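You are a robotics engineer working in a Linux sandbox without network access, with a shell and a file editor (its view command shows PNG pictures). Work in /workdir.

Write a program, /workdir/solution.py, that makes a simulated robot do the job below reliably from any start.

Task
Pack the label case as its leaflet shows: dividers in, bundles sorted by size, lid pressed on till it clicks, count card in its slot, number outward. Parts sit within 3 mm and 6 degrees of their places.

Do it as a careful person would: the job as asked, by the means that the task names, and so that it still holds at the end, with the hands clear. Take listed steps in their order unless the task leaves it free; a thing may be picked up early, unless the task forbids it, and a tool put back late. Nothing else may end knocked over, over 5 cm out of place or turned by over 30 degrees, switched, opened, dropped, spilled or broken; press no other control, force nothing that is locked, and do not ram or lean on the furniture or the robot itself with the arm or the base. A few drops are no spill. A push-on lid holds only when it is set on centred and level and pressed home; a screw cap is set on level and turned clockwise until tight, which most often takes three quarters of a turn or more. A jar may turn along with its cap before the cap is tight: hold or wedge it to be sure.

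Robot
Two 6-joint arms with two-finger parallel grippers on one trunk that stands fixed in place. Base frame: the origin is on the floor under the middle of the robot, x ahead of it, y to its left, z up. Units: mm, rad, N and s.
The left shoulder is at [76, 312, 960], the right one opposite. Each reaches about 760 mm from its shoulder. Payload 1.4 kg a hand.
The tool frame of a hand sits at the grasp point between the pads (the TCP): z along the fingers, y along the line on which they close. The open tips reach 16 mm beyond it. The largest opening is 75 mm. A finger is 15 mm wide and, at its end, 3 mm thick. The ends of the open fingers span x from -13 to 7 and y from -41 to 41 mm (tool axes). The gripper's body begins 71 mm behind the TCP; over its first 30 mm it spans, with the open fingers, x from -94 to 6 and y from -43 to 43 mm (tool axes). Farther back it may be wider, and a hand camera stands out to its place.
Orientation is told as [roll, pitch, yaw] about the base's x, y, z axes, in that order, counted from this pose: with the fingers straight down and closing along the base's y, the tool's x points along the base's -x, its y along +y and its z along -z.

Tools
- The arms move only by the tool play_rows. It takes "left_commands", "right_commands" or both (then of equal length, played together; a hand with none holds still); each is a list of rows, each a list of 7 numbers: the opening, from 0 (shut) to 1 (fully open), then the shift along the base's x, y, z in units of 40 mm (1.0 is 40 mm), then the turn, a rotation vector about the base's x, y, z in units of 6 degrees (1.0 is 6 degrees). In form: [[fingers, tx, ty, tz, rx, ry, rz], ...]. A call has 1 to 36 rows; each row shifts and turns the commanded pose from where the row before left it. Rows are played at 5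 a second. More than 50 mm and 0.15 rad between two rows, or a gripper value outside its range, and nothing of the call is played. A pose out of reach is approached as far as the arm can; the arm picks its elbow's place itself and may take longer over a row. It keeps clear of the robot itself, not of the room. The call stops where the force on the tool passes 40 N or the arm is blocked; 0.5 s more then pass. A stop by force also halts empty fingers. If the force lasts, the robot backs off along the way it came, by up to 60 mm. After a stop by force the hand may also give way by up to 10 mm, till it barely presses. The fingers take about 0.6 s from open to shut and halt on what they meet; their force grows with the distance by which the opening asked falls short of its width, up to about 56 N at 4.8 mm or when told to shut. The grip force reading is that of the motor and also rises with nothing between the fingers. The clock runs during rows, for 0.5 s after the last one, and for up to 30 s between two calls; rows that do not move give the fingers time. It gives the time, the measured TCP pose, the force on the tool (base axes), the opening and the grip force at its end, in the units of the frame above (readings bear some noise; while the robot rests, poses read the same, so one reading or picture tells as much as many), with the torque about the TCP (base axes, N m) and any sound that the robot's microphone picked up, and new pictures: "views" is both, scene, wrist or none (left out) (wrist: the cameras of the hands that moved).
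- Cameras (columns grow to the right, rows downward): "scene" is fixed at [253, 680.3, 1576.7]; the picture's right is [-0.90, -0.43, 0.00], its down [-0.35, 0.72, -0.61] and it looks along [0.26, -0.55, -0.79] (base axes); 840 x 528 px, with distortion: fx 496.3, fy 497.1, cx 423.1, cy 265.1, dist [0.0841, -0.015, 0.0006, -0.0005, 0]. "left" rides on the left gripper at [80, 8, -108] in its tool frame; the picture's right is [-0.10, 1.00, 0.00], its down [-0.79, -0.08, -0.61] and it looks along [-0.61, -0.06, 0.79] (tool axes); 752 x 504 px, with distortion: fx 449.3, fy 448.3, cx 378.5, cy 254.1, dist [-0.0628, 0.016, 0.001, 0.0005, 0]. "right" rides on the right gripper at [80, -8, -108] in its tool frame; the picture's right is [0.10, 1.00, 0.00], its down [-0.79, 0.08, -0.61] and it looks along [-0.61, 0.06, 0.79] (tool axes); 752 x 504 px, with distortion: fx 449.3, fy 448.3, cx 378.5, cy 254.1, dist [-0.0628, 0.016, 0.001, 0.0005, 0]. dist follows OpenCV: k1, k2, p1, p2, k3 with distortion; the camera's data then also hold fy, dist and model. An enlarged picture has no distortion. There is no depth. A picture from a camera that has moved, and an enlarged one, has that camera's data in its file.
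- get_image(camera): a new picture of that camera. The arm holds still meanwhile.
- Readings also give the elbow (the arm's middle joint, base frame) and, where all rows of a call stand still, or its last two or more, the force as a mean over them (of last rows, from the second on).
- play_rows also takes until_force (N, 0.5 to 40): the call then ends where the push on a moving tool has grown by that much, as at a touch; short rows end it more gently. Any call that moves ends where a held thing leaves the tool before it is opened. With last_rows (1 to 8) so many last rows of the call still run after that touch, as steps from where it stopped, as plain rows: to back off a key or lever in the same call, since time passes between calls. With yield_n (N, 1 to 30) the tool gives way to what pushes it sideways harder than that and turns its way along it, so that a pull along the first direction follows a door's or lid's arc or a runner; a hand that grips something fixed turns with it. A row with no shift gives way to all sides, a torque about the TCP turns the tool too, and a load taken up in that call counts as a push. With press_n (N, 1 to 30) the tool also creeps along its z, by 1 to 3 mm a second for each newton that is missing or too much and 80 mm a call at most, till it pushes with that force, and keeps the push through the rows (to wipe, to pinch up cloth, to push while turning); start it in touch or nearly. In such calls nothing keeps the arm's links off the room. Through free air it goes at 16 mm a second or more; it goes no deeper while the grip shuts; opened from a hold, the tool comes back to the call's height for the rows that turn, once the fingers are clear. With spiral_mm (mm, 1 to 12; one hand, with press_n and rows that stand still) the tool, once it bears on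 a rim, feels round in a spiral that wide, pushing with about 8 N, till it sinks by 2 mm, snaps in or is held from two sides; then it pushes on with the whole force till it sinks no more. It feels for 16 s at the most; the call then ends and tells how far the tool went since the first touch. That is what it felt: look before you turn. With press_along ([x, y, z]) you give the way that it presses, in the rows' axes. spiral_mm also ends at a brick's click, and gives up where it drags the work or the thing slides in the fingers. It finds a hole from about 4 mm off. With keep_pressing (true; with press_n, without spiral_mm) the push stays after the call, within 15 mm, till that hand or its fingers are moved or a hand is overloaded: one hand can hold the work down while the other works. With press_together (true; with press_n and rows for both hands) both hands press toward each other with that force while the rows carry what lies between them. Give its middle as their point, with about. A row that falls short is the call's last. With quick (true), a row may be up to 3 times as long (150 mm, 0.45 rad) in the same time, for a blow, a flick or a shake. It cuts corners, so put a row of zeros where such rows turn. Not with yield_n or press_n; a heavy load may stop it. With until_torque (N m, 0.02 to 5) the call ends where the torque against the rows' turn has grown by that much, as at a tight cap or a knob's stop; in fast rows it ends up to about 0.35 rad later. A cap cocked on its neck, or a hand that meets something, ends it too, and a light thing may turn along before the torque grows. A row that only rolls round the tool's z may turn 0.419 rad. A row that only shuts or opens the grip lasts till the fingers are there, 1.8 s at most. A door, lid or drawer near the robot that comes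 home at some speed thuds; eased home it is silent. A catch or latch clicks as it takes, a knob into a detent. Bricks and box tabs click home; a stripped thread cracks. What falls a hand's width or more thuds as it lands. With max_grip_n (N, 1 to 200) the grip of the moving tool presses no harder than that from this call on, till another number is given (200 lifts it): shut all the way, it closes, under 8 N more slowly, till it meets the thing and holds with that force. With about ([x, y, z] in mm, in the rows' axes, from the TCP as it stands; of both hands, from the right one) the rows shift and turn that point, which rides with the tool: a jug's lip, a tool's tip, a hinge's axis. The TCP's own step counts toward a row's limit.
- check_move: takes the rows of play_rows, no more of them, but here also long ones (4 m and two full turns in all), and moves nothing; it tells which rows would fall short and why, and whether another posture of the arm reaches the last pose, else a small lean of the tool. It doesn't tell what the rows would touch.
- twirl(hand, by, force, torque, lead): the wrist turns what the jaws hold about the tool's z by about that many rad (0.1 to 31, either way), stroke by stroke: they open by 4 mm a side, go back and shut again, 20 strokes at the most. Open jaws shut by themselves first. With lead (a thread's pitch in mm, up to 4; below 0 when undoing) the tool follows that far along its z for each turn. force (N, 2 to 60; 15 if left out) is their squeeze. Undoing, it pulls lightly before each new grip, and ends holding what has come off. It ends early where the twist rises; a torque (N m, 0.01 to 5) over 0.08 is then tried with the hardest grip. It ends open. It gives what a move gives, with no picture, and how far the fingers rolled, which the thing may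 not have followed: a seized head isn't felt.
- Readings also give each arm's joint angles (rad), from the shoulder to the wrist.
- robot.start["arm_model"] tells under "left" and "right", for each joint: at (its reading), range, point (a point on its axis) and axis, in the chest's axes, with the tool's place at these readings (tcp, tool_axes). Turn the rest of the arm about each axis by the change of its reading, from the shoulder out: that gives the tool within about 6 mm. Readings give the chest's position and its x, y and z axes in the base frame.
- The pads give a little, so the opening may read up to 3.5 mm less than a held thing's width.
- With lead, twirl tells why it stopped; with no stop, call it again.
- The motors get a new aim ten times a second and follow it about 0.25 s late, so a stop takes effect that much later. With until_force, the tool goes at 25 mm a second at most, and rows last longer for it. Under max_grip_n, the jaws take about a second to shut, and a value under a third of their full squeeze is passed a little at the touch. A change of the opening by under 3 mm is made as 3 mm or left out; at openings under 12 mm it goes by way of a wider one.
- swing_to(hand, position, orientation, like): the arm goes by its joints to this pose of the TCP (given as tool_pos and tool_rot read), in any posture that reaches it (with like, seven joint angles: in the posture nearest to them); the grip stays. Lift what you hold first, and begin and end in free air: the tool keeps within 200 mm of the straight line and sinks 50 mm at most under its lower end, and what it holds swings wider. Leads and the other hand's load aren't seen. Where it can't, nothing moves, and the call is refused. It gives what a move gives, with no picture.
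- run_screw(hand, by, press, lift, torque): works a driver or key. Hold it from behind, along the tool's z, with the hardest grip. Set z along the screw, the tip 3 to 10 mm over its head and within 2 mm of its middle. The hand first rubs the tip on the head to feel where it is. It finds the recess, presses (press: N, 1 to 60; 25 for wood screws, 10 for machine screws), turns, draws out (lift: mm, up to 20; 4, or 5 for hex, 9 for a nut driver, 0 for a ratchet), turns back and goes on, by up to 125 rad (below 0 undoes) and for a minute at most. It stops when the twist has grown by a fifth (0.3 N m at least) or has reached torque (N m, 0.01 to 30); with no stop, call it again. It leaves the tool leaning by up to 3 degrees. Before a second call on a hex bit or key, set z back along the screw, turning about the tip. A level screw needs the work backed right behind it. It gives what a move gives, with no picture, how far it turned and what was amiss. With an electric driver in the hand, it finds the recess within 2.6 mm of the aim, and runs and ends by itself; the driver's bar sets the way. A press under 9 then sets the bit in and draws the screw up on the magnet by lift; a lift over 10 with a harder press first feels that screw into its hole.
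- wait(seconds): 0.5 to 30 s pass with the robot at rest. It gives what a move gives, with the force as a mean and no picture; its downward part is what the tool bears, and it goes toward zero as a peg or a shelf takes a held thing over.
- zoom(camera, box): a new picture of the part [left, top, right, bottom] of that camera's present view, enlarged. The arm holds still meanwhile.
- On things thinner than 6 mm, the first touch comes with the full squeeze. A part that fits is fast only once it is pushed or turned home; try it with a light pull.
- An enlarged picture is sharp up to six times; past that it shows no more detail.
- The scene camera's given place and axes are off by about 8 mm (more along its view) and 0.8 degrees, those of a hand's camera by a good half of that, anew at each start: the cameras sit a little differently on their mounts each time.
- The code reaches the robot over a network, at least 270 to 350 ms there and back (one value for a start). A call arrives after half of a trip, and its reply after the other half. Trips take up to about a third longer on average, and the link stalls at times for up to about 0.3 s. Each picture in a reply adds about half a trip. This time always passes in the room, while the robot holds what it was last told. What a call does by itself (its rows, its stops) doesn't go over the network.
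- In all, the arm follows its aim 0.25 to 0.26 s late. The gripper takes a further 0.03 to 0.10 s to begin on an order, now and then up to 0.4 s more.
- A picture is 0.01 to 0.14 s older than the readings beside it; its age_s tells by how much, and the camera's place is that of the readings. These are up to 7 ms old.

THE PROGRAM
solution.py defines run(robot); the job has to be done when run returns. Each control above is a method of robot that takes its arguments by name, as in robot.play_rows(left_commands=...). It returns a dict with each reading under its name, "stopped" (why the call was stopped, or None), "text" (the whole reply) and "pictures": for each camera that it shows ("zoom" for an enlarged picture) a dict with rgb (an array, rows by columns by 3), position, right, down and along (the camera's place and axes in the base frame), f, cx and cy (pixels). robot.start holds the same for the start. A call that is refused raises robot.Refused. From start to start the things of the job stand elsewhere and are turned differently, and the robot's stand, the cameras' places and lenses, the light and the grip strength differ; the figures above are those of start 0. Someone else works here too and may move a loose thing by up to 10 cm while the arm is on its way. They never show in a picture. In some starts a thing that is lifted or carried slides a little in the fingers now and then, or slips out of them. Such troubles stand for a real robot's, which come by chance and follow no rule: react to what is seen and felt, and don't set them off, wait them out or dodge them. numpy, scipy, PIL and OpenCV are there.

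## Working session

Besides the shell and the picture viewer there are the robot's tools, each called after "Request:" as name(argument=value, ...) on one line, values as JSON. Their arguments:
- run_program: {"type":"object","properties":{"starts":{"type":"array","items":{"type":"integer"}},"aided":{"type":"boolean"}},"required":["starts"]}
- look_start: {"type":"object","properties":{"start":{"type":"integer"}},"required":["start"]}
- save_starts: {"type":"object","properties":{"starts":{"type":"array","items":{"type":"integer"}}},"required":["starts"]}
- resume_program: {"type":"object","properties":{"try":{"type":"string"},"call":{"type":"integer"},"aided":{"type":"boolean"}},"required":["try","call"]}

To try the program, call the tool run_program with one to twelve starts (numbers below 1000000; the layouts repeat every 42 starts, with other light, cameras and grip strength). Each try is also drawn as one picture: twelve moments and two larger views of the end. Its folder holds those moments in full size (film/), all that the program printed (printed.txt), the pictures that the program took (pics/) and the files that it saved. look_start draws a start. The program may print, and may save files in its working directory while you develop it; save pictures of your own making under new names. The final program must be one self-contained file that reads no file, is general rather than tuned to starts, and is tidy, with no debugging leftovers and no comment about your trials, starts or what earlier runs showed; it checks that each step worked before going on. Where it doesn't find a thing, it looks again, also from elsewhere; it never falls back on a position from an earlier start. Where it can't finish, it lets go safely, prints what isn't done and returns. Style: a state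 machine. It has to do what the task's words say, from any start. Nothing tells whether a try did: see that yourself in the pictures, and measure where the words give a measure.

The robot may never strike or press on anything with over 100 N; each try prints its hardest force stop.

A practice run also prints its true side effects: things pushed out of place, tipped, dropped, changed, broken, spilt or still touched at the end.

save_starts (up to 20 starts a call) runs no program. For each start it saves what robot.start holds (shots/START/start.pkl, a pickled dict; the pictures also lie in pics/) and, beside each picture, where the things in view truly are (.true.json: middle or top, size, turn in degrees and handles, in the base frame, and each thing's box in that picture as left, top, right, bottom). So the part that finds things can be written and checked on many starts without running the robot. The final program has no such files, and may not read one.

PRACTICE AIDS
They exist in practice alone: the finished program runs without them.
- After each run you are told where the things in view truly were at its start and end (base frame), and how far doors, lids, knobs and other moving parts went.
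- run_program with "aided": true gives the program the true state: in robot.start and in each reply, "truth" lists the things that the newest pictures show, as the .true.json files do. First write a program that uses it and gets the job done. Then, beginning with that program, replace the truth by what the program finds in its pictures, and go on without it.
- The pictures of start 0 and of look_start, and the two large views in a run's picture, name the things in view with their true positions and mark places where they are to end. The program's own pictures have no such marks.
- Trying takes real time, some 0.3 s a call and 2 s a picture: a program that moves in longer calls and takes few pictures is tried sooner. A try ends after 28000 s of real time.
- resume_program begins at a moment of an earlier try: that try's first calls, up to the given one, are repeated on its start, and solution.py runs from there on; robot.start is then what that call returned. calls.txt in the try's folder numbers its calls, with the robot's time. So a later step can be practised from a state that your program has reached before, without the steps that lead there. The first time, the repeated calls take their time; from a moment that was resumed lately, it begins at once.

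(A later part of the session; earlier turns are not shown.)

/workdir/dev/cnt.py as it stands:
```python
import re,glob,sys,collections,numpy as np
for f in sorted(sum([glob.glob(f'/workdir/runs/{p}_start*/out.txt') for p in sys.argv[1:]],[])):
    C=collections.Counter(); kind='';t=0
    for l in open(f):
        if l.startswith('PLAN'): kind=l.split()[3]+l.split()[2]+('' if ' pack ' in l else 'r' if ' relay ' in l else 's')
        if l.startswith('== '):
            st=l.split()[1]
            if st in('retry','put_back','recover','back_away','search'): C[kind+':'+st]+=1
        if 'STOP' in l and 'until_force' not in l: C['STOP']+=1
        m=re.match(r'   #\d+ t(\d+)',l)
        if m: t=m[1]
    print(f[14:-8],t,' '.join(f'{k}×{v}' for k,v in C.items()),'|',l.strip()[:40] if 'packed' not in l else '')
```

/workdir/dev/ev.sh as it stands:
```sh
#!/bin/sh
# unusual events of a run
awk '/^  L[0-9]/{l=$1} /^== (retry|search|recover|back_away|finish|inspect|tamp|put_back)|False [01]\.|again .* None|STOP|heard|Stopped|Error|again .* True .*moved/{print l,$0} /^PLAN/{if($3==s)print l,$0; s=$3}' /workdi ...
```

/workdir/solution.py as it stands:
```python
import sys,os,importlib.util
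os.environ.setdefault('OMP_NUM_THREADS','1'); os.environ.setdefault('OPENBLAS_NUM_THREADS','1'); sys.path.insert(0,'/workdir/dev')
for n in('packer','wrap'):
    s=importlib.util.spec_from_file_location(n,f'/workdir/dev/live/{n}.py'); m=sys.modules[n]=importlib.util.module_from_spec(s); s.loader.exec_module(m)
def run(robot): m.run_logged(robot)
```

Request:
run_program(starts=[631,632,635,638,642,645,649,652,657,659,662,667], aided=true)

```text
start 631: the program ran to its end; ended at 611 s after 403 calls; force stops 0; side effects: none; picture: runs/042_start631/film.png
truly, at the start (base frame, mm): divider middle [550.0, 295.0, 753.0], turned 0.0 degrees; divider middle [495.0, 295.0, 753.0], turned 0.0 degrees; xxl label bundle middle [342.0, 333.0, 752.0], turned 125.0 degrees; xxxl label bundle middle [351.0, 268.0, 752.0], turned -110.0 degrees; xl label bundle middle [308.0, 155.0, 752.0], turned -85.0 degrees; xxxl label bundle middle [272.0, 104.0, 752.0], turned -95.0 degrees; xxxl label bundle middle [316.0, -70.0, 752.0], turned -129.0 degrees; xxl label bundle middle [308.0, -125.0, 752.0], turned -99.0 degrees; xl label bundle middle [353.0, -269.0, 752.0], turned -135.0 degrees; xxxl label bundle middle [398.0, -144.0, 752.0], turned 76.0 degrees; xxl label bundle middle [476.0, -234.0, 752.0], turned -32.0 degrees; count card middle [440.0, 295.0, 760.0], turned -90.0 degrees; case lid middle [400.0, 50.0, 764.0], turned -90.0 degrees; l label bundle middle [308.0, 15.0, 752.0], turned -94.0 degrees; green work board middle [435.0, 50.0, 740.0], turned -90.0 degrees; label case middle [513.0, 50.0, 748.0], turned -90.0 degrees
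truly, at the end (base frame, mm): divider middle [527.0, 126.0, 757.0], turned -90.0 degrees; divider middle [528.0, 30.0, 757.0], turned -90.0 degrees; xxl label bundle middle [526.0, 106.0, 756.0], turned 90.0 degrees; xxxl label bundle middle [527.0, 11.0, 756.0], turned -90.0 degrees; xl label bundle middle [527.0, 146.0, 756.0], turned -90.0 degrees; xxxl label bundle middle [526.0, -75.0, 756.0], turned 90.0 degrees; xxxl label bundle middle [527.0, -47.0, 756.0], turned 90.0 degrees; xxl label bundle middle [526.0, 78.0, 756.0], turned -90.0 degrees; xl label bundle middle [526.0, 175.0, 756.0], turned -90.0 degrees; xxxl label bundle middle [526.0, -18.0, 756.0], turned 90.0 degrees; xxl label bundle middle [528.0, 50.0, 756.0], turned -90.0 degrees; count card middle [477.0, -67.0, 764.0], turned -90.0 degrees; case lid middle [527.0, 50.0, 773.0], turned -90.0 degrees; small square tray middle [370.0, -440.0, 741.0], turned -90.0 degrees; spare label bundle middle [335.0, -328.0, 742.0], turned -84.0 degrees; thread reel middle [415.0, -330.0, 757.0], turned 90.0 degrees
The case is packed. [1, 1, 1, 1, 1, 1, 1, 1, 1, 1, 1, 1, 1]

start 632: the program ran to its end; ended at 819 s after 488 calls; force stops 0; side effects: none; picture: runs/042_start632/film.png
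truly, at the start (base frame, mm): divider middle [650.0, 145.0, 753.0], turned 0.0 degrees; divider middle [595.0, 145.0, 753.0], turned 0.0 degrees; xxl label bundle middle [374.0, 145.0, 752.0], turned -111.0 degrees; xxxl label bundle middle [475.0, 106.0, 752.0], turned 75.0 degrees; xl label bundle middle [376.0, 11.0, 752.0], turned 166.0 degrees; xxxl label bundle middle [423.0, -71.0, 752.0], turned -119.0 degrees; xxxl label bundle middle [371.0, -205.0, 752.0], turned 7.0 degrees; xxl label bundle middle [435.0, -262.0, 752.0], turned -168.0 degrees; xl label bundle middle [381.0, -408.0, 752.0], turned -102.0 degrees; xxxl label bundle middle [493.0, -312.0, 752.0], turned -142.0 degrees; xxl label bundle middle [560.0, -304.0, 752.0], turned 26.0 degrees; count card middle [540.0, 145.0, 760.0], turned -90.0 degrees; case lid middle [500.0, -100.0, 764.0], turned -90.0 degrees; l label bundle middle [408.0, -135.0, 752.0], turned -94.0 degrees; green work board middle [535.0, -100.0, 740.0], turned -90.0 degrees; square mast middle [647.0, 560.0, 840.0], turned -90.0 degrees
truly, at the end (base frame, mm): divider middle [622.0, -22.0, 757.0], turned 91.0 degrees; divider middle [623.0, -119.0, 757.0], turned 91.0 degrees; xxl label bundle middle [623.0, -41.0, 756.0], turned -89.0 degrees; xxxl label bundle middle [624.0, -223.0, 756.0], turned 91.0 degrees; xl label bundle middle [623.0, -3.0, 756.0], turned -90.0 degrees; xxxl label bundle middle [624.0, -195.0, 756.0], turned -89.0 degrees; xxxl label bundle middle [625.0, -138.0, 756.0], turned -89.0 degrees; xxl label bundle middle [624.0, -98.0, 756.0], turned -89.0 degrees; xl label bundle middle [623.0, 27.0, 756.0], turned -89.0 degrees; xxxl label bundle middle [624.0, -167.0, 756.0], turned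 -90.0 degrees; xxl label bundle middle [624.0, -70.0, 756.0], turned 90.0 degrees; count card middle [575.0, -215.0, 764.0], turned -89.0 degrees; case lid middle [624.0, -98.0, 773.0], turned -89.0 degrees; spare label bundle middle [435.0, -478.0, 742.0], turned -84.0 degrees; small square tray middle [470.0, -590.0, 741.0], turned -90.0 degrees; thread reel middle [515.0, -480.0, 757.0], turned 90.0 degrees
The case is packed. [2, 1, 1, 1, 1, 1, 1, 1, 1, 1, 1, 1, 1]

start 635: the program ran to its end; ended at 833 s after 507 calls; force stops 0; side effects: none; picture: runs/042_start635/film.png
truly, at the start (base frame, mm): divider middle [700.0, 345.0, 753.0], turned 0.0 degrees; divider middle [645.0, 345.0, 753.0], turned 0.0 degrees; xxl label bundle middle [446.0, 384.0, 752.0], turned -52.0 degrees; xxxl label bundle middle [442.0, 262.0, 752.0], turned 94.0 degrees; xl label bundle middle [458.0, 205.0, 752.0], turned -85.0 degrees; xxxl label bundle middle [444.0, 142.0, 752.0], turned -177.0 degrees; xxxl label bundle middle [452.0, -5.0, 752.0], turned -83.0 degrees; xxl label bundle middle [428.0, -92.0, 752.0], turned 102.0 degrees; xl label bundle middle [480.0, -206.0, 752.0], turned -122.0 degrees; xxxl label bundle middle [510.0, -119.0, 752.0], turned 119.0 degrees; xxl label bundle middle [643.0, -141.0, 752.0], turned 92.0 degrees; count card middle [590.0, 345.0, 760.0], turned -90.0 degrees; case lid middle [550.0, 100.0, 764.0], turned -90.0 degrees; small square tray middle [520.0, -390.0, 741.0], turned -90.0 degrees; spare label bundle middle [485.0, -278.0, 742.0], turned -84.0 degrees; l label bundle middle [458.0, 65.0, 752.0], turned -94.0 degrees
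truly, at the end (base frame, mm): divider middle [670.0, 183.0, 757.0], turned -89.0 degrees; divider middle [671.0, 86.0, 757.0], turned -89.0 degrees; xxl label bundle middle [671.0, 136.0, 756.0], turned -89.0 degrees; xxxl label bundle middle [671.0, 67.0, 756.0], turned 91.0 degrees; xl label bundle middle [671.0, 203.0, 756.0], turned -89.0 degrees; xxxl label bundle middle [671.0, 39.0, 756.0], turned -89.0 degrees; xxxl label bundle middle [672.0, 10.0, 756.0], turned -89.0 degrees; xxl label bundle middle [671.0, 164.0, 756.0], turned 91.0 degrees; xl label bundle middle [669.0, 231.0, 756.0], turned -89.0 degrees; xxxl label bundle middle [673.0, -18.0, 756.0], turned 91.0 degrees; xxl label bundle middle [670.0, 107.0, 756.0], turned 91.0 degrees; count card middle [622.0, -10.0, 764.0], turned -89.0 degrees; case lid middle [671.0, 107.0, 773.0], turned -89.0 degrees; small square tray middle [520.0, -390.0, 741.0], turned -90.0 degrees; spare label bundle middle [485.0, -278.0, 742.0], turned -84.0 degrees; thread reel middle [565.0, -280.0, 757.0], turned 90.0 degrees
The case is packed. [1, 2, 1, 1, 1, 1, 3, 1, 1, 1, 1, 1, 1]

start 638: the program ran to its end; ended at 762 s after 462 calls; force stops 0; side effects: none; picture: runs/042_start638/film.png
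truly, at the start (base frame, mm): divider middle [650.0, 295.0, 753.0], turned 0.0 degrees; divider middle [595.0, 295.0, 753.0], turned 0.0 degrees; xxl label bundle middle [477.0, 318.0, 752.0], turned 57.0 degrees; xxxl label bundle middle [459.0, 235.0, 752.0], turned -51.0 degrees; xl label bundle middle [401.0, 179.0, 752.0], turned 11.0 degrees; xxxl label bundle middle [372.0, 90.0, 752.0], turned 166.0 degrees; xxxl label bundle middle [402.0, -55.0, 752.0], turned -83.0 degrees; xxl label bundle middle [405.0, -108.0, 752.0], turned 75.0 degrees; xl label bundle middle [425.0, -243.0, 752.0], turned -28.0 degrees; xxxl label bundle middle [497.0, -161.0, 752.0], turned 90.0 degrees; xxl label bundle middle [628.0, -230.0, 752.0], turned 77.0 degrees; count card middle [540.0, 295.0, 760.0], turned -90.0 degrees; case lid middle [500.0, 50.0, 764.0], turned -90.0 degrees; small square tray middle [470.0, -440.0, 741.0], turned -90.0 degrees; spare label bundle middle [435.0, -328.0, 742.0], turned -84.0 degrees; thread reel middle [515.0, -330.0, 757.0], turned 90.0 degrees
truly, at the end (base frame, mm): divider middle [625.0, 125.0, 757.0], turned -91.0 degrees; divider middle [623.0, 28.0, 757.0], turned -90.0 degrees; xxl label bundle middle [625.0, 105.0, 756.0], turned 90.0 degrees; xxxl label bundle middle [622.0, -76.0, 756.0], turned -90.0 degrees; xl label bundle middle [625.0, 144.0, 756.0], turned 89.0 degrees; xxxl label bundle middle [624.0, 9.0, 756.0], turned 90.0 degrees; xxxl label bundle middle [623.0, -19.0, 756.0], turned -90.0 degrees; xxl label bundle middle [623.0, 77.0, 756.0], turned 89.0 degrees; xl label bundle middle [625.0, 173.0, 756.0], turned -91.0 degrees; xxxl label bundle middle [622.0, -48.0, 756.0], turned 90.0 degrees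; xxl label bundle middle [624.0, 49.0, 756.0], turned 89.0 degrees; count card middle [574.0, -68.0, 764.0], turned -90.0 degrees; case lid middle [624.0, 48.0, 773.0], turned -90.0 degrees; small square tray middle [470.0, -440.0, 741.0], turned -90.0 degrees; spare label bundle middle [435.0, -328.0, 742.0], turned -84.0 degrees; thread reel middle [515.0, -330.0, 757.0], turned 90.0 degrees
The case is packed. [1, 1, 1, 2, 1, 1, 2, 1, 1, 1, 1, 1, 1]

start 642: the program ran to its end; ended at 939 s after 571 calls; force stops 0; side effects: none; picture: runs/042_start642/film.png
truly, at the start (base frame, mm): divider middle [700.0, 295.0, 753.0], turned 0.0 degrees; divider middle [645.0, 295.0, 753.0], turned 0.0 degrees; xxl label bundle middle [438.0, 330.0, 752.0], turned -44.0 degrees; xxxl label bundle middle [482.0, 222.0, 752.0], turned -77.0 degrees; xl label bundle middle [422.0, 157.0, 752.0], turned 127.0 degrees; xxxl label bundle middle [452.0, 85.0, 752.0], turned -95.0 degrees; xxxl label bundle middle [414.0, -54.0, 751.0], turned -68.0 degrees; xxl label bundle middle [395.0, -106.0, 744.0], turned -26.0 degrees; xl label bundle middle [434.0, -182.0, 752.0], turned -118.0 degrees; xxxl label bundle middle [536.0, -208.0, 752.0], turned 2.0 degrees; xxl label bundle middle [626.0, -183.0, 752.0], turned 146.0 degrees; count card middle [590.0, 295.0, 760.0], turned -90.0 degrees; case lid middle [558.0, 97.0, 764.0], turned 92.0 degrees; spare label bundle middle [485.0, -328.0, 742.0], turned -84.0 degrees; small square tray middle [520.0, -440.0, 741.0], turned -90.0 degrees; thread reel middle [565.0, -330.0, 757.0], turned 90.0 degrees
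truly, at the end (base frame, mm): divider middle [667.0, 133.0, 757.0], turned -89.0 degrees; divider middle [669.0, 37.0, 757.0], turned -89.0 degrees; xxl label bundle middle [666.0, 114.0, 756.0], turned -89.0 degrees; xxxl label bundle middle [669.0, -10.0, 756.0], turned -89.0 degrees; xl label bundle middle [666.0, 153.0, 756.0], turned 91.0 degrees; xxxl label bundle middle [668.0, 18.0, 756.0], turned -89.0 degrees; xxxl label bundle middle [670.0, -67.0, 756.0], turned -89.0 degrees; xxl label bundle middle [667.0, 58.0, 756.0], turned -89.0 degrees; xl label bundle middle [665.0, 181.0, 756.0], turned -89.0 degrees; xxxl label bundle middle [669.0, -39.0, 756.0], turned 91.0 degrees; xxl label bundle middle [666.0, 86.0, 756.0], turned 91.0 degrees; count card middle [620.0, -60.0, 764.0], turned -89.0 degrees; case lid middle [668.0, 57.0, 773.0], turned 91.0 degrees; small square tray middle [520.0, -440.0, 741.0], turned -90.0 degrees; spare label bundle middle [485.0, -328.0, 742.0], turned -84.0 degrees; thread reel middle [565.0, -330.0, 757.0], turned 90.0 degrees
The case is packed. [1, 2, 1, 1, 1, 2, 3, 1, 1, 1, 1, 1, 2]

start 645: the program ran to its end; ended at 673 s after 437 calls; force stops 0; side effects: none; picture: runs/042_start645/film.png
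truly, at the start (base frame, mm): divider middle [600.0, 295.0, 753.0], turned 0.0 degrees; divider middle [545.0, 295.0, 753.0], turned 0.0 degrees; xxl label bundle middle [390.0, 295.0, 752.0], turned -177.0 degrees; xxxl label bundle middle [352.0, 225.0, 752.0], turned -83.0 degrees; xl label bundle middle [378.0, 178.0, 752.0], turned 100.0 degrees; xxxl label bundle middle [352.0, 85.0, 752.0], turned -95.0 degrees; xxxl label bundle middle [363.0, -29.0, 752.0], turned -90.0 degrees; xxl label bundle middle [350.0, -130.0, 752.0], turned 149.0 degrees; xl label bundle middle [349.0, -255.0, 752.0], turned 180.0 degrees; xxxl label bundle middle [424.0, -147.0, 752.0], turned 102.0 degrees; xxl label bundle middle [526.0, -208.0, 752.0], turned 126.0 degrees; count card middle [490.0, 295.0, 760.0], turned -90.0 degrees; case lid middle [450.0, 50.0, 764.0], turned -90.0 degrees; l label bundle middle [358.0, 15.0, 752.0], turned -94.0 degrees; green work board middle [485.0, 50.0, 740.0], turned -90.0 degrees; label case middle [563.0, 50.0, 748.0], turned -90.0 degrees
truly, at the end (base frame, mm): divider middle [577.0, 127.0, 757.0], turned -91.0 degrees; divider middle [576.0, 30.0, 757.0], turned -90.0 degrees; xxl label bundle middle [577.0, 107.0, 756.0], turned 90.0 degrees; xxxl label bundle middle [576.0, 10.0, 756.0], turned -90.0 degrees; xl label bundle middle [577.0, 146.0, 756.0], turned 89.0 degrees; xxxl label bundle middle [576.0, -18.0, 756.0], turned -91.0 degrees; xxxl label bundle middle [575.0, -75.0, 756.0], turned -91.0 degrees; xxl label bundle middle [577.0, 79.0, 756.0], turned -90.0 degrees; xl label bundle middle [577.0, 175.0, 756.0], turned -91.0 degrees; xxxl label bundle middle [576.0, -46.0, 756.0], turned 89.0 degrees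; xxl label bundle middle [575.0, 50.0, 756.0], turned 90.0 degrees; count card middle [525.0, -65.0, 764.0], turned -90.0 degrees; case lid middle [576.0, 50.0, 773.0], turned -90.0 degrees; small square tray middle [420.0, -440.0, 741.0], turned -90.0 degrees; spare label bundle middle [385.0, -328.0, 742.0], turned -84.0 degrees; thread reel middle [465.0, -330.0, 757.0], turned 90.0 degrees
The case is packed. [1, 1, 1, 1, 1, 1, 1, 1, 1, 1, 1, 1, 1]

start 649: the program ran to its end; ended at 714 s after 458 calls; force stops 0; side effects: none; picture: runs/042_start649/film.png
truly, at the start (base frame, mm): divider middle [600.0, 145.0, 753.0], turned 0.0 degrees; divider middle [545.0, 145.0, 753.0], turned 0.0 degrees; xxl label bundle middle [404.0, 163.0, 752.0], turned -157.0 degrees; xxxl label bundle middle [369.0, 64.0, 752.0], turned 46.0 degrees; xl label bundle middle [312.0, -4.0, 750.0], turned 135.0 degrees; xxxl label bundle middle [352.0, -65.0, 752.0], turned -95.0 degrees; xxxl label bundle middle [359.0, -225.0, 752.0], turned 61.0 degrees; xxl label bundle middle [340.0, -286.0, 752.0], turned -49.0 degrees; xl label bundle middle [427.0, -403.0, 752.0], turned 18.0 degrees; xxxl label bundle middle [444.0, -331.0, 752.0], turned -174.0 degrees; xxl label bundle middle [581.0, -334.0, 752.0], turned 109.0 degrees; count card middle [490.0, 145.0, 760.0], turned -90.0 degrees; case lid middle [450.0, -100.0, 764.0], turned -90.0 degrees; l label bundle middle [358.0, -135.0, 752.0], turned -94.0 degrees; spare label bundle middle [385.0, -478.0, 742.0], turned -84.0 degrees; thread reel middle [465.0, -480.0, 757.0], turned 90.0 degrees
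truly, at the end (base frame, mm): divider middle [573.0, -21.0, 757.0], turned 90.0 degrees; divider middle [573.0, -118.0, 757.0], turned 90.0 degrees; xxl label bundle middle [573.0, -97.0, 756.0], turned 91.0 degrees; xxxl label bundle middle [574.0, -166.0, 756.0], turned 90.0 degrees; xl label bundle middle [574.0, -2.0, 756.0], turned -90.0 degrees; xxxl label bundle middle [574.0, -195.0, 756.0], turned -90.0 degrees; xxxl label bundle middle [575.0, -223.0, 756.0], turned 90.0 degrees; xxl label bundle middle [574.0, -40.0, 756.0], turned -90.0 degrees; xl label bundle middle [573.0, 27.0, 756.0], turned 90.0 degrees; xxxl label bundle middle [574.0, -138.0, 756.0], turned 90.0 degrees; xxl label bundle middle [574.0, -68.0, 756.0], turned 90.0 degrees; count card middle [524.0, -215.0, 764.0], turned -89.0 degrees; case lid middle [574.0, -98.0, 773.0], turned -90.0 degrees; spare label bundle middle [385.0, -478.0, 742.0], turned -84.0 degrees; small square tray middle [420.0, -590.0, 741.0], turned -90.0 degrees; thread reel middle [465.0, -480.0, 757.0], turned 90.0 degrees
The case is packed. [2, 1, 1, 1, 1, 1, 1, 1, 1, 1, 1, 1, 1]

start 652: the program ran to its end; ended at 641 s after 384 calls; force stops 0; side effects: none; picture: runs/042_start652/film.png
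truly, at the start (base frame, mm): divider middle [500.0, 295.0, 753.0], turned 0.0 degrees; divider middle [445.0, 295.0, 753.0], turned 0.0 degrees; xxl label bundle middle [305.0, 358.0, 752.0], turned 37.0 degrees; xxxl label bundle middle [252.0, 225.0, 752.0], turned -83.0 degrees; xl label bundle middle [236.0, 167.0, 752.0], turned 119.0 degrees; xxxl label bundle middle [233.0, 85.0, 752.0], turned -153.0 degrees; xxxl label bundle middle [286.0, -52.0, 752.0], turned 176.0 degrees; xxl label bundle middle [227.0, -132.0, 752.0], turned 125.0 degrees; xl label bundle middle [283.0, -243.0, 752.0], turned -38.0 degrees; xxxl label bundle middle [355.0, -162.0, 752.0], turned 123.0 degrees; xxl label bundle middle [446.0, -224.0, 752.0], turned 52.0 degrees; count card middle [390.0, 295.0, 760.0], turned -90.0 degrees; case lid middle [350.0, 50.0, 764.0], turned -90.0 degrees; l label bundle middle [258.0, 15.0, 752.0], turned -94.0 degrees; green work board middle [385.0, 50.0, 740.0], turned -90.0 degrees; label case middle [463.0, 50.0, 748.0], turned -90.0 degrees
truly, at the end (base frame, mm): divider middle [477.0, 127.0, 757.0], turned -90.0 degrees; divider middle [478.0, 31.0, 757.0], turned -90.0 degrees; xxl label bundle middle [476.0, 79.0, 756.0], turned 90.0 degrees; xxxl label bundle middle [476.0, -75.0, 756.0], turned -90.0 degrees; xl label bundle middle [477.0, 147.0, 756.0], turned 90.0 degrees; xxxl label bundle middle [476.0, -46.0, 756.0], turned 91.0 degrees; xxxl label bundle middle [476.0, 11.0, 756.0], turned -90.0 degrees; xxl label bundle middle [478.0, 107.0, 756.0], turned 90.0 degrees; xl label bundle middle [477.0, 175.0, 756.0], turned 90.0 degrees; xxxl label bundle middle [477.0, -18.0, 756.0], turned 90.0 degrees; xxl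 label bundle middle [477.0, 50.0, 756.0], turned 90.0 degrees; count card middle [427.0, -65.0, 764.0], turned -90.0 degrees; case lid middle [477.0, 50.0, 773.0], turned -90.0 degrees; small square tray middle [320.0, -440.0, 741.0], turned -90.0 degrees; thread reel middle [365.0, -330.0, 757.0], turned 90.0 degrees; spare label bundle middle [285.0, -328.0, 742.0], turned -84.0 degrees
The case is packed. [1, 1, 1, 1, 1, 1, 1, 2, 1, 1, 1, 1, 1]

start 657: the program ran to its end; ended at 728 s after 437 calls; force stops 0; side effects: none; picture: runs/042_start657/film.png
truly, at the start (base frame, mm): divider middle [500.0, 295.0, 753.0], turned 0.0 degrees; divider middle [445.0, 295.0, 753.0], turned 0.0 degrees; xxl label bundle middle [221.0, 340.0, 752.0], turned 9.0 degrees; xxxl label bundle middle [268.0, 247.0, 752.0], turned 117.0 degrees; xl label bundle middle [237.0, 171.0, 752.0], turned 68.0 degrees; xxxl label bundle middle [290.0, 71.0, 752.0], turned -4.0 degrees; xxxl label bundle middle [252.0, -55.0, 752.0], turned -83.0 degrees; xxl label bundle middle [212.0, -115.0, 750.0], turned 137.0 degrees; xl label bundle middle [281.0, -199.0, 752.0], turned -54.0 degrees; xxxl label bundle middle [349.0, -145.0, 752.0], turned -76.0 degrees; xxl label bundle middle [443.0, -201.0, 752.0], turned 55.0 degrees; count card middle [390.0, 295.0, 760.0], turned -90.0 degrees; case lid middle [350.0, 50.0, 764.0], turned -90.0 degrees; l label bundle middle [258.0, 15.0, 752.0], turned -94.0 degrees; green work board middle [385.0, 50.0, 740.0], turned -90.0 degrees; label case middle [463.0, 50.0, 748.0], turned -90.0 degrees
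truly, at the end (base frame, mm): divider middle [478.0, 127.0, 757.0], turned -90.0 degrees; divider middle [477.0, 30.0, 757.0], turned -90.0 degrees; xxl label bundle middle [478.0, 107.0, 756.0], turned 89.0 degrees; xxxl label bundle middle [477.0, -76.0, 756.0], turned 90.0 degrees; xl label bundle middle [478.0, 146.0, 756.0], turned 90.0 degrees; xxxl label bundle middle [477.0, -19.0, 756.0], turned -90.0 degrees; xxxl label bundle middle [477.0, -47.0, 756.0], turned -90.0 degrees; xxl label bundle middle [477.0, 50.0, 756.0], turned 90.0 degrees; xl label bundle middle [477.0, 176.0, 756.0], turned -90.0 degrees; xxxl label bundle middle [476.0, 10.0, 756.0], turned -91.0 degrees; xxl label bundle middle [476.0, 78.0, 756.0], turned 90.0 degrees; count card middle [426.0, -66.0, 764.0], turned -90.0 degrees; case lid middle [477.0, 50.0, 773.0], turned -90.0 degrees; small square tray middle [320.0, -440.0, 741.0], turned -90.0 degrees; thread reel middle [365.0, -330.0, 757.0], turned 90.0 degrees; spare label bundle middle [285.0, -328.0, 742.0], turned -84.0 degrees
The case is packed. [1, 1, 1, 3, 1, 1, 2, 1, 1, 1, 2, 1, 1]

start 659: the program ran to its end; ended at 702 s after 427 calls; force stops 0; side effects: none; picture: runs/042_start659/film.png
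truly, at the start (base frame, mm): divider middle [500.0, 245.0, 753.0], turned 0.0 degrees; divider middle [445.0, 245.0, 753.0], turned 0.0 degrees; xxl label bundle middle [293.0, 257.0, 752.0], turned 123.0 degrees; xxxl label bundle middle [211.0, 172.0, 750.0], turned -99.0 degrees; xl label bundle middle [258.0, 105.0, 752.0], turned -85.0 degrees; xxxl label bundle middle [278.0, 35.0, 752.0], turned 160.0 degrees; xxxl label bundle middle [252.0, -105.0, 752.0], turned -83.0 degrees; xxl label bundle middle [225.0, -156.0, 752.0], turned 82.0 degrees; xl label bundle middle [228.0, -297.0, 752.0], turned 78.0 degrees; xxxl label bundle middle [335.0, -212.0, 752.0], turned -101.0 degrees; xxl label bundle middle [479.0, -251.0, 752.0], turned 132.0 degrees; count card middle [390.0, 245.0, 760.0], turned -90.0 degrees; case lid middle [350.0, 0.0, 764.0], turned -90.0 degrees; l label bundle middle [258.0, -35.0, 752.0], turned -94.0 degrees; green work board middle [385.0, 0.0, 740.0], turned -90.0 degrees; label case middle [463.0, 0.0, 748.0], turned -90.0 degrees
truly, at the end (base frame, mm): divider middle [477.0, 77.0, 757.0], turned -90.0 degrees; divider middle [477.0, -20.0, 757.0], turned -90.0 degrees; xxl label bundle middle [477.0, 57.0, 756.0], turned 90.0 degrees; xxxl label bundle middle [478.0, -125.0, 756.0], turned -90.0 degrees; xl label bundle middle [477.0, 97.0, 756.0], turned -90.0 degrees; xxxl label bundle middle [477.0, -68.0, 756.0], turned 90.0 degrees; xxxl label bundle middle [477.0, -97.0, 756.0], turned -90.0 degrees; xxl label bundle middle [477.0, 0.0, 756.0], turned -90.0 degrees; xl label bundle middle [478.0, 125.0, 756.0], turned 90.0 degrees; xxxl label bundle middle [478.0, -40.0, 756.0], turned -90.0 degrees; xxl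 label bundle middle [476.0, 29.0, 756.0], turned 90.0 degrees; count card middle [427.0, -116.0, 764.0], turned -90.0 degrees; case lid middle [477.0, 0.0, 773.0], turned -90.0 degrees; small square tray middle [320.0, -490.0, 741.0], turned -90.0 degrees; thread reel middle [365.0, -380.0, 757.0], turned 90.0 degrees; spare label bundle middle [285.0, -378.0, 742.0], turned -84.0 degrees
The case is packed. [1, 1, 1, 2, 1, 1, 2, 1, 1, 1, 2, 1, 1]

start 662: the program ran to its end; ended at 757 s after 451 calls; force stops 0; side effects: none; picture: runs/042_start662/film.png
truly, at the start (base frame, mm): divider middle [650.0, 145.0, 753.0], turned 0.0 degrees; divider middle [595.0, 145.0, 753.0], turned 0.0 degrees; xxl label bundle middle [362.0, 173.0, 750.0], turned 121.0 degrees; xxxl label bundle middle [383.0, 100.0, 752.0], turned 156.0 degrees; xl label bundle middle [388.0, 4.0, 752.0], turned -159.0 degrees; xxxl label bundle middle [394.0, -83.0, 752.0], turned -126.0 degrees; xxxl label bundle middle [388.0, -201.0, 752.0], turned -73.0 degrees; xxl label bundle middle [408.0, -275.0, 752.0], turned -99.0 degrees; xl label bundle middle [426.0, -411.0, 752.0], turned -78.0 degrees; xxxl label bundle middle [478.0, -301.0, 752.0], turned -144.0 degrees; xxl label bundle middle [591.0, -341.0, 752.0], turned 127.0 degrees; count card middle [540.0, 145.0, 760.0], turned -90.0 degrees; case lid middle [488.0, -58.0, 764.0], turned -90.0 degrees; l label bundle middle [408.0, -135.0, 752.0], turned -94.0 degrees; green work board middle [535.0, -100.0, 740.0], turned -90.0 degrees; spare label bundle middle [435.0, -478.0, 742.0], turned -84.0 degrees
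truly, at the end (base frame, mm): divider middle [618.0, -21.0, 757.0], turned 91.0 degrees; divider middle [620.0, -118.0, 757.0], turned 91.0 degrees; xxl label bundle middle [621.0, -97.0, 756.0], turned 91.0 degrees; xxxl label bundle middle [621.0, -138.0, 756.0], turned 91.0 degrees; xl label bundle middle [618.0, -1.0, 756.0], turned -89.0 degrees; xxxl label bundle middle [622.0, -223.0, 756.0], turned -89.0 degrees; xxxl label bundle middle [621.0, -194.0, 756.0], turned -89.0 degrees; xxl label bundle middle [619.0, -41.0, 756.0], turned -89.0 degrees; xl label bundle middle [617.0, 28.0, 756.0], turned -89.0 degrees; xxxl label bundle middle [621.0, -166.0, 756.0], turned -89.0 degrees; xxl label bundle middle [619.0, -69.0, 756.0], turned 91.0 degrees; count card middle [573.0, -215.0, 764.0], turned -89.0 degrees; case lid middle [620.0, -97.0, 773.0], turned -89.0 degrees; spare label bundle middle [435.0, -478.0, 742.0], turned -84.0 degrees; small square tray middle [470.0, -590.0, 741.0], turned -90.0 degrees; thread reel middle [515.0, -480.0, 757.0], turned 90.0 degrees
The case is packed. [2, 1, 1, 1, 1, 1, 1, 1, 1, 1, 1, 1, 1]

start 667: the program ran to its end; ended at 831 s after 501 calls; force stops 0; side effects: none; picture: runs/042_start667/film.png
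truly, at the start (base frame, mm): divider middle [650.0, 245.0, 753.0], turned 0.0 degrees; divider middle [595.0, 245.0, 753.0], turned 0.0 degrees; xxl label bundle middle [484.0, 263.0, 752.0], turned 152.0 degrees; xxxl label bundle middle [359.0, 161.0, 749.0], turned 43.0 degrees; xl label bundle middle [386.0, 87.0, 752.0], turned -116.0 degrees; xxxl label bundle middle [402.0, 35.0, 752.0], turned -95.0 degrees; xxxl label bundle middle [377.0, -111.0, 752.0], turned -174.0 degrees; xxl label bundle middle [435.0, -194.0, 752.0], turned -63.0 degrees; xl label bundle middle [404.0, -293.0, 752.0], turned -102.0 degrees; xxxl label bundle middle [511.0, -256.0, 752.0], turned 109.0 degrees; xxl label bundle middle [634.0, -299.0, 752.0], turned 83.0 degrees; count card middle [540.0, 245.0, 760.0], turned -90.0 degrees; case lid middle [500.0, 0.0, 764.0], turned -90.0 degrees; l label bundle middle [408.0, -35.0, 752.0], turned -94.0 degrees; spare label bundle middle [435.0, -378.0, 742.0], turned -84.0 degrees; green work board middle [535.0, 0.0, 740.0], turned -90.0 degrees
truly, at the end (base frame, mm): divider middle [624.0, 77.0, 757.0], turned 90.0 degrees; divider middle [624.0, -20.0, 757.0], turned -90.0 degrees; xxl label bundle middle [624.0, 58.0, 756.0], turned 90.0 degrees; xxxl label bundle middle [624.0, -39.0, 756.0], turned -90.0 degrees; xl label bundle middle [624.0, 96.0, 756.0], turned -90.0 degrees; xxxl label bundle middle [624.0, -125.0, 756.0], turned -90.0 degrees; xxxl label bundle middle [624.0, -67.0, 756.0], turned 90.0 degrees; xxl label bundle middle [624.0, 0.0, 756.0], turned -90.0 degrees; xl label bundle middle [624.0, 124.0, 756.0], turned -90.0 degrees; xxxl label bundle middle [625.0, -95.0, 756.0], turned 90.0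 degrees; xxl label bundle middle [625.0, 30.0, 756.0], turned 90.0 degrees; count card middle [574.0, -116.0, 764.0], turned -90.0 degrees; case lid middle [625.0, 1.0, 773.0], turned -90.0 degrees; small square tray middle [470.0, -490.0, 741.0], turned -90.0 degrees; spare label bundle middle [435.0, -378.0, 742.0], turned -84.0 degrees; thread reel middle [515.0, -380.0, 757.0], turned 90.0 degrees
The case is packed. [1, 1, 1, 3, 1, 1, 1, 1, 2, 1, 1, 1, 1]
```

```bash
cd /workdir/dev; cp packer.py good_042.py; cp good_042.py ../solution.py; python cnt.py 042; sh ev.sh 042_start642 170 | tail -8; cat meas.py; head -c 600 e034.txt
```

```text
042_start631 610 :search×6 | 
042_start632 818 :search×6 | 
042_start635 832 :search×6 | 
042_start638 761 :search×6 | 
042_start642 939 :search×6 lid0s:search×1 card12:back_away×1 | 
042_start645 673 :search×6 | 
042_start649 714 :search×6 lid0s:back_away×1 lid0s:search×1 | 
042_start652 640 :search×6 xxxl7:search×1 | 
042_start657 728 :search×6 xl3:search×1 | 
042_start659 701 :search×6 | 
042_start662 756 :search×6 | 
042_start667 831 :search×7 STOP×1 xl3r:recover×1 xl3r:search×1 xxxl8:search×1 | 
L96 PLAN step 6 xxl at [-198 257 12] left w 27 gap 7 pack cost 3 grip [0 -36 180] skew 0
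L147 == inspect #462 
L159 #499 t811 l n15 g0 d [0 0 0] w 55 52  {'press_n': 26, 'press_along': [0, 0, -1]} EXTRA {'heard': 'snap'}
L162 PLAN step 12 card at [-88 245 20] left w 2 gap 7 pack cost 4 grip [0 -21 180] skew 6
L163 == back_away #522 
L164 PLAN step 12 card at [-88 245 20] left w 2 gap 7 pack cost 6 grip [0 -21 180] skew 11
L175 == inspect #568 
L176 == finish #570 
import numpy as np,sys
# per try: x,y,turn of 2 dividers, 9 bundles (xxl xxxl xl xxxl xxxl xxl xl xxxl xxl), card, lid
K=['d','d','xxl','xxxl','xl','xxxl','xxxl','xxl','xl','xxxl','xxl','card']
G=dict(d=[(0,-20.2),(0,76.6)],xl=[(0,96.7),(0,125.1)],xxl=[(0,56.6),(0,28.2),(0,-.2)],xxxl=[(0,y) for y in(-40.1,-68.5,-96.9,-125.3)],card=[(-50.6,-116.3)])
for line in open(sys.argv[1]):
    n,*v=line.split(); v=np.array(v,float).reshape(-1,2); lid=v[-1]
    goal=np.array([min(G[k],key=lambda g:np.linalg.norm(p-lid-g)) for k,p in zip(K,v)]+[(0,0)])
    assert len({tuple(g) for g in goal})==13
    rigid=[0,1,11,12]; a,b=goal[rigid]-goal[rigid].mean(0),v[rigid]-v[rigid].mean(0)
    t=np.arctan2((a[:,0]*b[:,1]-a[:,1]*b[:,0]).sum(),(a*b).sum()); R=np.array([[np.cos(t),-np.sin(t)],[np.sin(t),np.cos(t)]])
    e=np.linalg.norm((goal-goal[rigid].mean(0))@R.T+v[rigid].mean(0)-v,axis=1)
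    print(n,'case turn %.1f'%np.degrees(t),'worst %.1f mm'%e.max(),(K+['lid'])[e.argmax()],np.round(e,1))
1009 528 126 527 29 527 106 528 10 527 145 526 -76 527 -47 527 78 527 174 527 -18 527 49 478 -66 528 49
1052 620 -20 621 -116 620 -40 623 -221 620 0 621 -193 622 -136 621 -96 619 28 621 -164 620 -68 573 -213 621 -97
1097 664 180 665 84 664 131 666 64 665 199 666 36 665 7 664 159 663 227 665 -21 664 103 615 -13 665 104
1140 577 128 575 31 576 109 575 12 577 176 574 -45 574 -17 575 80 578 148 574 -73 576 51 524 -64 575 52
1190 477 127 477 30 476 79 476 10 477 147 476 -46 477 -75 477 107 476 175 477 -18 477 49 427 -66 477 50
1237 575 -22 575 -119 574 -98 574 -138 574 -2 575 -166 574 -224 575 -41 
```

```bash
cd /workdir/dev; cat src/10_*.py src/40_*.py; awk 'length>135{print FILENAME": "FNR": "length}' src/*.py; grep -n "#" packer.py | grep -v "^[0-9]*:# ---" | cut -c1-170
```

```text
"""Packs the label case: dividers, bundles by size, lid, count card.

Everything is worked out in the board frame: origin on the work board where the middle of the trough
stands at first, x away from the size stickers, y along the trough to the XL end, z up; mm and rad.
Each hand camera is located by fitting the edges of the known station to its picture, which also
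calibrates the arm as the job goes on. The state machine is the class Packer at the end.
"""
import copy
import functools
import itertools
from collections import namedtuple

import cv2
import numpy as np
from scipy.optimize import linprog
from scipy.spatial.transform import Rotation

# ----------------------------------------------------------------------------------- geometry

X, Y, Z = np.eye(3)
CORNERS = np.array(list(itertools.product((-1, 1), repeat=3)))
BOX_EDGES = CORNERS[[(a, b) for a in range(8) for b in range(a) if a ^ b in (1, 2, 4)]]


def pose(place=(0, 0, 0), axes=np.eye(3)):
    place, axes = np.asarray(place, float), np.asarray(axes, float)
    T = np.zeros(np.broadcast_shapes(place.shape[:-1], axes.shape[:-2]) + (4, 4))
    T[..., :3, :3], T[..., :3, 3], T[..., 3, 3] = axes, place, 1
    return T


def turn(axis, angle=1.0):
    vector = np.asarray(angle, float)[..., None] * axis
    axes = Rotation.from_rotvec(vector.reshape(-1, 3)).as_matrix()
    return pose(axes=axes.reshape(vector.shape + (3,)))


def inverse(T):
    return np.linalg.inv(T)


def apply(T, points):
    points = np.asarray(points, float)
    shift = T[..., :3, 3] if points.ndim == 1 else T[..., None, :3, 3]
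    return points @ np.swapaxes(T[..., :3, :3], -1, -2) + shift


def nudged(T, step):
    """T shifted by step[:3] and turned about its own origin by the rotation vector step[3:]."""
    return pose(T[..., :3, 3] + step[..., :3], (turn(step[..., 3:]) @ T)[..., :3, :3])


def difference(A, B):
    """The step that nudges B onto A."""
    shift, rotation = A[..., :3, 3] - B[..., :3, 3], A[..., :3, :3] @ np.swapaxes(B[..., :3, :3], -1, -2)
    return np.concatenate([shift, Rotation.from_matrix(rotation.reshape(-1, 3, 3)).as_rotvec().reshape(shift.shape)], -1)


def length(vectors):
    return np.linalg.norm(vectors, axis=-1)


def levelled(T):
    """T set down on the board, with only its turn about z kept."""
    return pose(T[:3, 3] * (1, 1, 0)) @ turn(Z, np.arctan2(T[1, 0], T[0, 0]))


def spread(shift, angle, frame=np.eye(4)):
    """Covariance of a pose with these standard deviations along and about the frame's axes."""
    axes = np.kron(np.eye(2), frame[:3, :3])
    return axes @ np.diag(np.r_[np.ones(3) * shift, np.ones(3) * angle] ** 2) @ axes.T


# --------------------------------------------------------------------------------------- arms

JOINTS = ((Z, (0, 0, 0)), (Y, (20, 0, 0)), (Y, (0, 0, 264)), (Y, (-60, 0, 245)), (X, (0, 0, 74)), (Z, (0, 0, 0)))
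WRIST_TO_TCP = np.array([44, 0, 166.3])
STRAIGHT_ELBOW = np.arctan2(60, 245)
STRETCHED_ELBOW = STRAIGHT_ELBOW + 0.65
JOINT_LOW = np.array([-1.9, -1.5, STRAIGHT_ELBOW + 0.25, -1.53, -1.53, -2.05])
JOINT_HIGH = np.array([1.9, 2.05, 3.05, 1.53, 1.53, 2.05])
FINGERS_DOWN = pose(axes=np.diag([-1, 1, -1]))
WIDE_OPEN = 75.0
# Points on the gripper's body and on the camera, in tool axes.
HAND_BULK = np.array([*itertools.product((-95, -44, 7), (-45, 45), (-71, -101, -150)),
                      *((x, y, z) for x, z in ((88, -102), (102, -120), (86, -132)) for y in (-19, -6, 6, 19))], float)
# Balls (tool axes; x, y, z, radius) that the robot keeps off the edge of its slab (arm's axes; x, z).
HAND_BALLS = np.array([[89, 0, -128, 35], [-85, 34, -59, 30], [-85, -34, -59, 30], [-22, 0, -50, 65]])
SLAB_EDGE = (74, -107)
PLAY = spread(0.8, 0.003)
# Likely size of an arm's errors: of its stand, joint offsets, joint sag per mm of lever, of its tool.
ERROR_SPREAD = np.r_[30, 30, 10, 0.005, 0.005, 0.06, [0.04] * 6, [1e-4] * 6, 2, 2, 2, [0.006] * 3]


def link_frames(joints):
    frames = [np.eye(4)]
    for k, (axis, offset) in enumerate(JOINTS):
        frames.append(frames[-1] @ pose(offset) @ turn(axis, joints[..., k]))
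    return np.stack(frames[1:], -3)


def tool_at(joints):
    return link_frames(joints)[..., -1, :, :] @ pose(WRIST_TO_TCP)


def joints_at(tool):
    """Joint angles for a tool pose in the arm's own frame; out of reach, the elbow comes out straight."""
    upper, fore, last = (length(np.array(offset)) for _, offset in JOINTS[2:5])
    x, y, z = np.moveaxis(apply(tool, -WRIST_TO_TCP), -1, 0)
    swing = np.arctan2(y, x)
    axes = turn(Z, -swing) @ tool
    pitch = np.arctan2(axes[..., 0, 2], axes[..., 2, 2]) % (2 * np.pi)
    out, up = np.hypot(x, y) - JOINTS[1][1][0] - last * np.sin(pitch), z - last * np.cos(pitch)
    bend = np.arccos(np.clip((out ** 2 + up ** 2 - upper ** 2 - fore ** 2) / (2 * upper * fore), -1, 1))
    shoulder = np.arctan2(out, up) - np.arctan2(fore * np.sin(bend), upper + fore * np.cos(bend))
    elbow = bend + STRAIGHT_ELBOW
    return np.stack([swing, shoulder, elbow, pitch - shoulder - elbow, -np.arcsin(np.clip(axes[..., 1, 2], -1, 1)),
                     np.arctan2(axes[..., 1, 0], axes[..., 1, 1])], -1)


def joint_errors(errors, joints):
    frames = link_frames(joints)
    axes = np.einsum("...kij,kj->...ki", frames[..., :3, :3], np.array([axis for axis, _ in JOINTS]))
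    hand = apply(frames[..., -1, :, :], 66 * Z)
    levers = np.cross(axes, hand[..., None, :] - frames[..., :3, 3])[..., 2]
    return errors[..., 6:12] - errors[..., 12:18] * levers


def true_tool(errors, joints):
    stand, tool = nudged(np.eye(4), errors[..., :6]), nudged(np.eye(4), errors[..., 18:])
    return stand @ tool_at(joints + joint_errors(errors, joints)) @ tool


class Arm:
    """One arm: turns true poses in the board frame into rows, and learns its errors from its camera."""

    def __init__(self, robot, side):
        self.robot, self.side, self.outward = robot, side, 1 if side == "left" else -1
        points = robot.start["arm_model"][side]["point"]
        self.foot = pose(np.add(robot.start["chest position"], [*points[0][:2], points[1][2]]))
        self.stand = self.foot
        self.errors, self.error_covariance, self.slack = np.zeros(24), np.diag(ERROR_SPREAD ** 2), np.eye(4)
        self.prior, self.sightings, self.located = (self.errors, np.diag(ERROR_SPREAD ** -2)), [], False
        self.opening, self.clicked, self.emptied = WIDE_OPEN, False, False
        self.note(robot.start)
        self.command = self.reading
        self.mount = inverse(self.reading) @ View(robot.start["pictures"][side]).pose
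        self.mount_fits = [Fit(inverse(self.mount), np.linalg.inv(spread(7, 0.004)), 1.0, 0)]

    def note(self, reply):
        self.stopped, self.width = reply.get("stopped"), reply[self.side + "_grip_width"]
        self.clicked |= "snap" in reply.get("heard", "")
        self.emptied |= "left the tool" in (self.stopped or "")
        axes = Rotation.from_euler("xyz", reply[self.side + "_tool_rot"]).as_matrix()
        self.reading = pose(reply[self.side + "_tool_pos"], axes) @ FINGERS_DOWN

    @property
    def joints(self):
        return joints_at(inverse(self.foot) @ self.reading)

    @property
    def tool(self):
        return self.tool_for(self.joints)

    @property
    def stretched(self):
        """Whether the elbow is so straight that the joints' friction may be taken for a push on the tool."""
        return self.joints[2] < STRETCHED_ELBOW

    @property
    def robot_frame(self):
        return self.stand @ nudged(np.eye(4), self.errors[:6] * (1, 1, 1, 0, 0, 0)) @ inverse(self.foot)

    def tool_for(self, joints):
        return self.stand @ true_tool(self.errors, joints) @ self.slack

    def joints_for(self, tool):
        """The joint readings that give a true pose; one that is too far is drawn in, so that the elbow stays bent."""
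        stand, end = self.stand @ nudged(np.eye(4), self.errors[:6]), nudged(np.eye(4), self.errors[18:]) @ self.slack
        true = joints_at(inverse(stand) @ tool @ inverse(end))
        joints = true - joint_errors(self.errors, true - self.errors[6:12])
        return joints + np.maximum(JOINT_LOW[2] + 0.01 - joints[..., 2:3], 0) * (0, -0.5, 1, -0.5, 0, 0)

    def leeway(self, tool):
        """How far a pose is from a joint's limit, in rad, or from the robot's own body, in units of 100 mm."""
        joints = self.joints_for(tool)
        bulk, balls = (apply(tool_at(joints), points) for points in (HAND_BULK, HAND_BALLS[:, :3]))
        from_foot = np.maximum(bulk[..., 0] - 75, np.abs(bulk[..., 1]) - 55)
        from_slab = length(np.maximum(balls[..., ::2] - SLAB_EDGE, 0)) - HAND_BALLS[:, 3]
        return np.concatenate([joints - JOINT_LOW, JOINT_HIGH - joints, from_foot / 100, from_slab / 100], -1).min(-1)

    def within_reach(self, tool):
        return self.tool_for(np.clip(self.joints_for(tool), JOINT_LOW + 0.01, JOINT_HIGH - 0.01))

    def falls_short(self, tool):
        return length((self.within_reach(tool) - tool)[:3, 3]) > 1.5

    def camera_slopes(self, joints):
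        trials = self.errors + np.r_[np.zeros((1, 24)), 1e-3 * np.diag(ERROR_SPREAD)]
        cameras = self.stand @ true_tool(trials, joints[..., None, :]) @ self.mount
        changes = difference(cameras[..., 1:, :, :], cameras[..., :1, :, :])
        return cameras[..., 0, :, :], np.swapaxes(changes, -1, -2) / (1e-3 * ERROR_SPREAD)

    def camera_covariance(self):
        slopes = self.camera_slopes(self.joints)[1]
        return slopes @ self.error_covariance @ slopes.T + PLAY

    def view_of(self, picture):
        view = View(picture)
        self.reading = view.pose @ self.mount_fits[0].pose
        if self.width > WIDE_OPEN - 0.3 and len(self.mount_fits) < 6:
            self.learn_mount(View(picture))
        view.pose = self.tool @ self.mount
        view.hide_hand(self.tool, self.width)
        return view

    def settle(self):
        self.note(self.robot.wait(seconds=1.5))

    def look(self):
        return self.view_of(self.robot.get_image(camera=self.side)["pictures"][self.side])

    def learn_mount(self, view):
        """Finds where the camera sits on the hand from the open fingers, which are dark against any colour."""
        nominal, view.pose = self.mount_fits[0].pose, np.eye(4)
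        view.image[:] = view.image.mean(-1, keepdims=True)
        fit = fit_pose(view, lambda tool: finger_probes(view, tool, WIDE_OPEN), nominal, spread(7, 0.004), 70)
        if fit.share > 0.7:
            self.mount_fits.append(fit)
            self.mount = inverse(merged(self.mount_fits).pose)

    def learn(self, fit):
        """Refits the arm's errors to the camera poses measured so far."""
        weight, (assumed, stiffness), self.located = loosened(fit, PLAY).information, self.prior, True
        self.sightings.append((self.joints, fit.pose, weight))
        joints, cameras, weights = map(np.array, zip(*self.sightings))
        crowding = (length(joints - joints[:, None]) < 0.08).sum(1)
        for attempt in range(3):
            expected, slopes = self.camera_slopes(joints)
            misses = difference(cameras, expected)
            trust = 1 / crowding / (1 + attempt * np.einsum("ni,nij,nj->n", misses, weights, misses) / 50)
            weighted = trust[:, None, None] * np.swapaxes(slopes, 1, 2) @ weights
            self.error_covariance = np.linalg.inv((weighted @ slopes).sum(0) + stiffness)
            pull = np.einsum("nij,nj->i", weighted, misses) - stiffness @ (self.errors - assumed)
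            self.errors = self.errors + self.error_covariance @ pull
        tool = self.stand @ true_tool(self.errors, self.joints)
        camera = nudged(tool @ self.mount, PLAY @ weight @ difference(fit.pose, tool @ self.mount))
        self.slack = inverse(tool) @ camera @ inverse(self.mount)

    def doubt_stand(self):
        """Keeps what has been learnt, except just where the arm stands: the board may have been dragged."""
        self.error_covariance[:6, :6] += spread((5, 5, 0), (0, 0, 0.012))
        self.prior, self.sightings = (self.errors, np.linalg.inv(self.error_covariance)), []

    @property
    def lag(self):
        return difference(self.reading, self.command)

    def play(self, steps, **options):
        """Plays steps of the commanded pose; False if the robot stopped short."""
        rows = np.c_[np.full(len(steps), self.opening / WIDE_OPEN), steps / np.repeat([40, np.radians(6)], 3)].tolist()
        for first in range(0, len(rows), 36):
            self.note(self.robot.play_rows(**{self.side + "_commands": rows[first:first + 36]}, **options))
            if self.stopped:
                self.command = self.reading
                return False
        self.command = functools.reduce(nudged, steps, self.command)
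        return True

    def move(self, *tools, pace=30.0, touching=False, **options):
        """Takes the tool through true poses, at so many mm a row; in free air, its lag is learnt as well."""
        path = np.r_[[self.command], self.foot @ tool_at(self.joints_for(np.array(tools)))]
        legs = difference(path[1:], path[:-1])
        counts = 1 + np.maximum(length(legs[:, :3]) / pace, length(legs[:, 3:]) / 0.14).astype(int)
        arrived = self.play(np.repeat(legs / counts[:, None], counts, 0), **options)
        if not touching:
            self.learn_lag()
        return arrived

    def learn_lag(self):
        self.command = nudged(self.command, self.lag * (0.25 if length(self.lag[:3]) < 5 else 1))

    def set_fingers(self, opening, **options):
        self.opening = min(opening, WIDE_OPEN)
        self.play(np.zeros((2, 6)), **options)


src/20_parts.py: 84: 142
src/30_vision.py: 166: 137
src/50_workplace.py: 143: 139
src/60_planning.py: 243: 137
82:UNKNOWN = "cloth"  # A bundle that lies so that its coloured band doesn't show.
159:              robot=[box("cloth", (-100, 172), (-600, 600), (830, 853))],  # All that the robot's slab may hide.
238:# One finger's outline as the hand camera sees it (tool axes, y from the pad outwards): up the
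239:# outer edge, over the tip and down the far edge of the pad.
367:    doubt = 0.15 * shaded + 0.4 * (thing.kind == "divider")  # How bright a divider looks depends on the shadows.
582:# Points on the gripper's body and on the camera, in tool axes.
585:# Balls (tool axes; x, y, z, radius) that the robot keeps off the edge of its slab (arm's axes; x, z).
589:# Likely size of an arm's errors: of its stand, joint offsets, joint sag per mm of lever, of its tool.
789:# Among the many edges of the case, a thing has to match this well to be believed.
791:# Where to look for a bundle that has slid far between the pads.
1061:# For each kind: how far its top is gripped, and how far above its place it may be let go.
1064:# Where things with a handle are taken: the middle of its top, and its width.
1068:# By how much the pads may be askew to a thing that they close on, when it can't be reached squarely.
1357:# From this height above its place, a thing is past all that it could land on.
1402:    # States.
1684:    # Actions that the states share.
```

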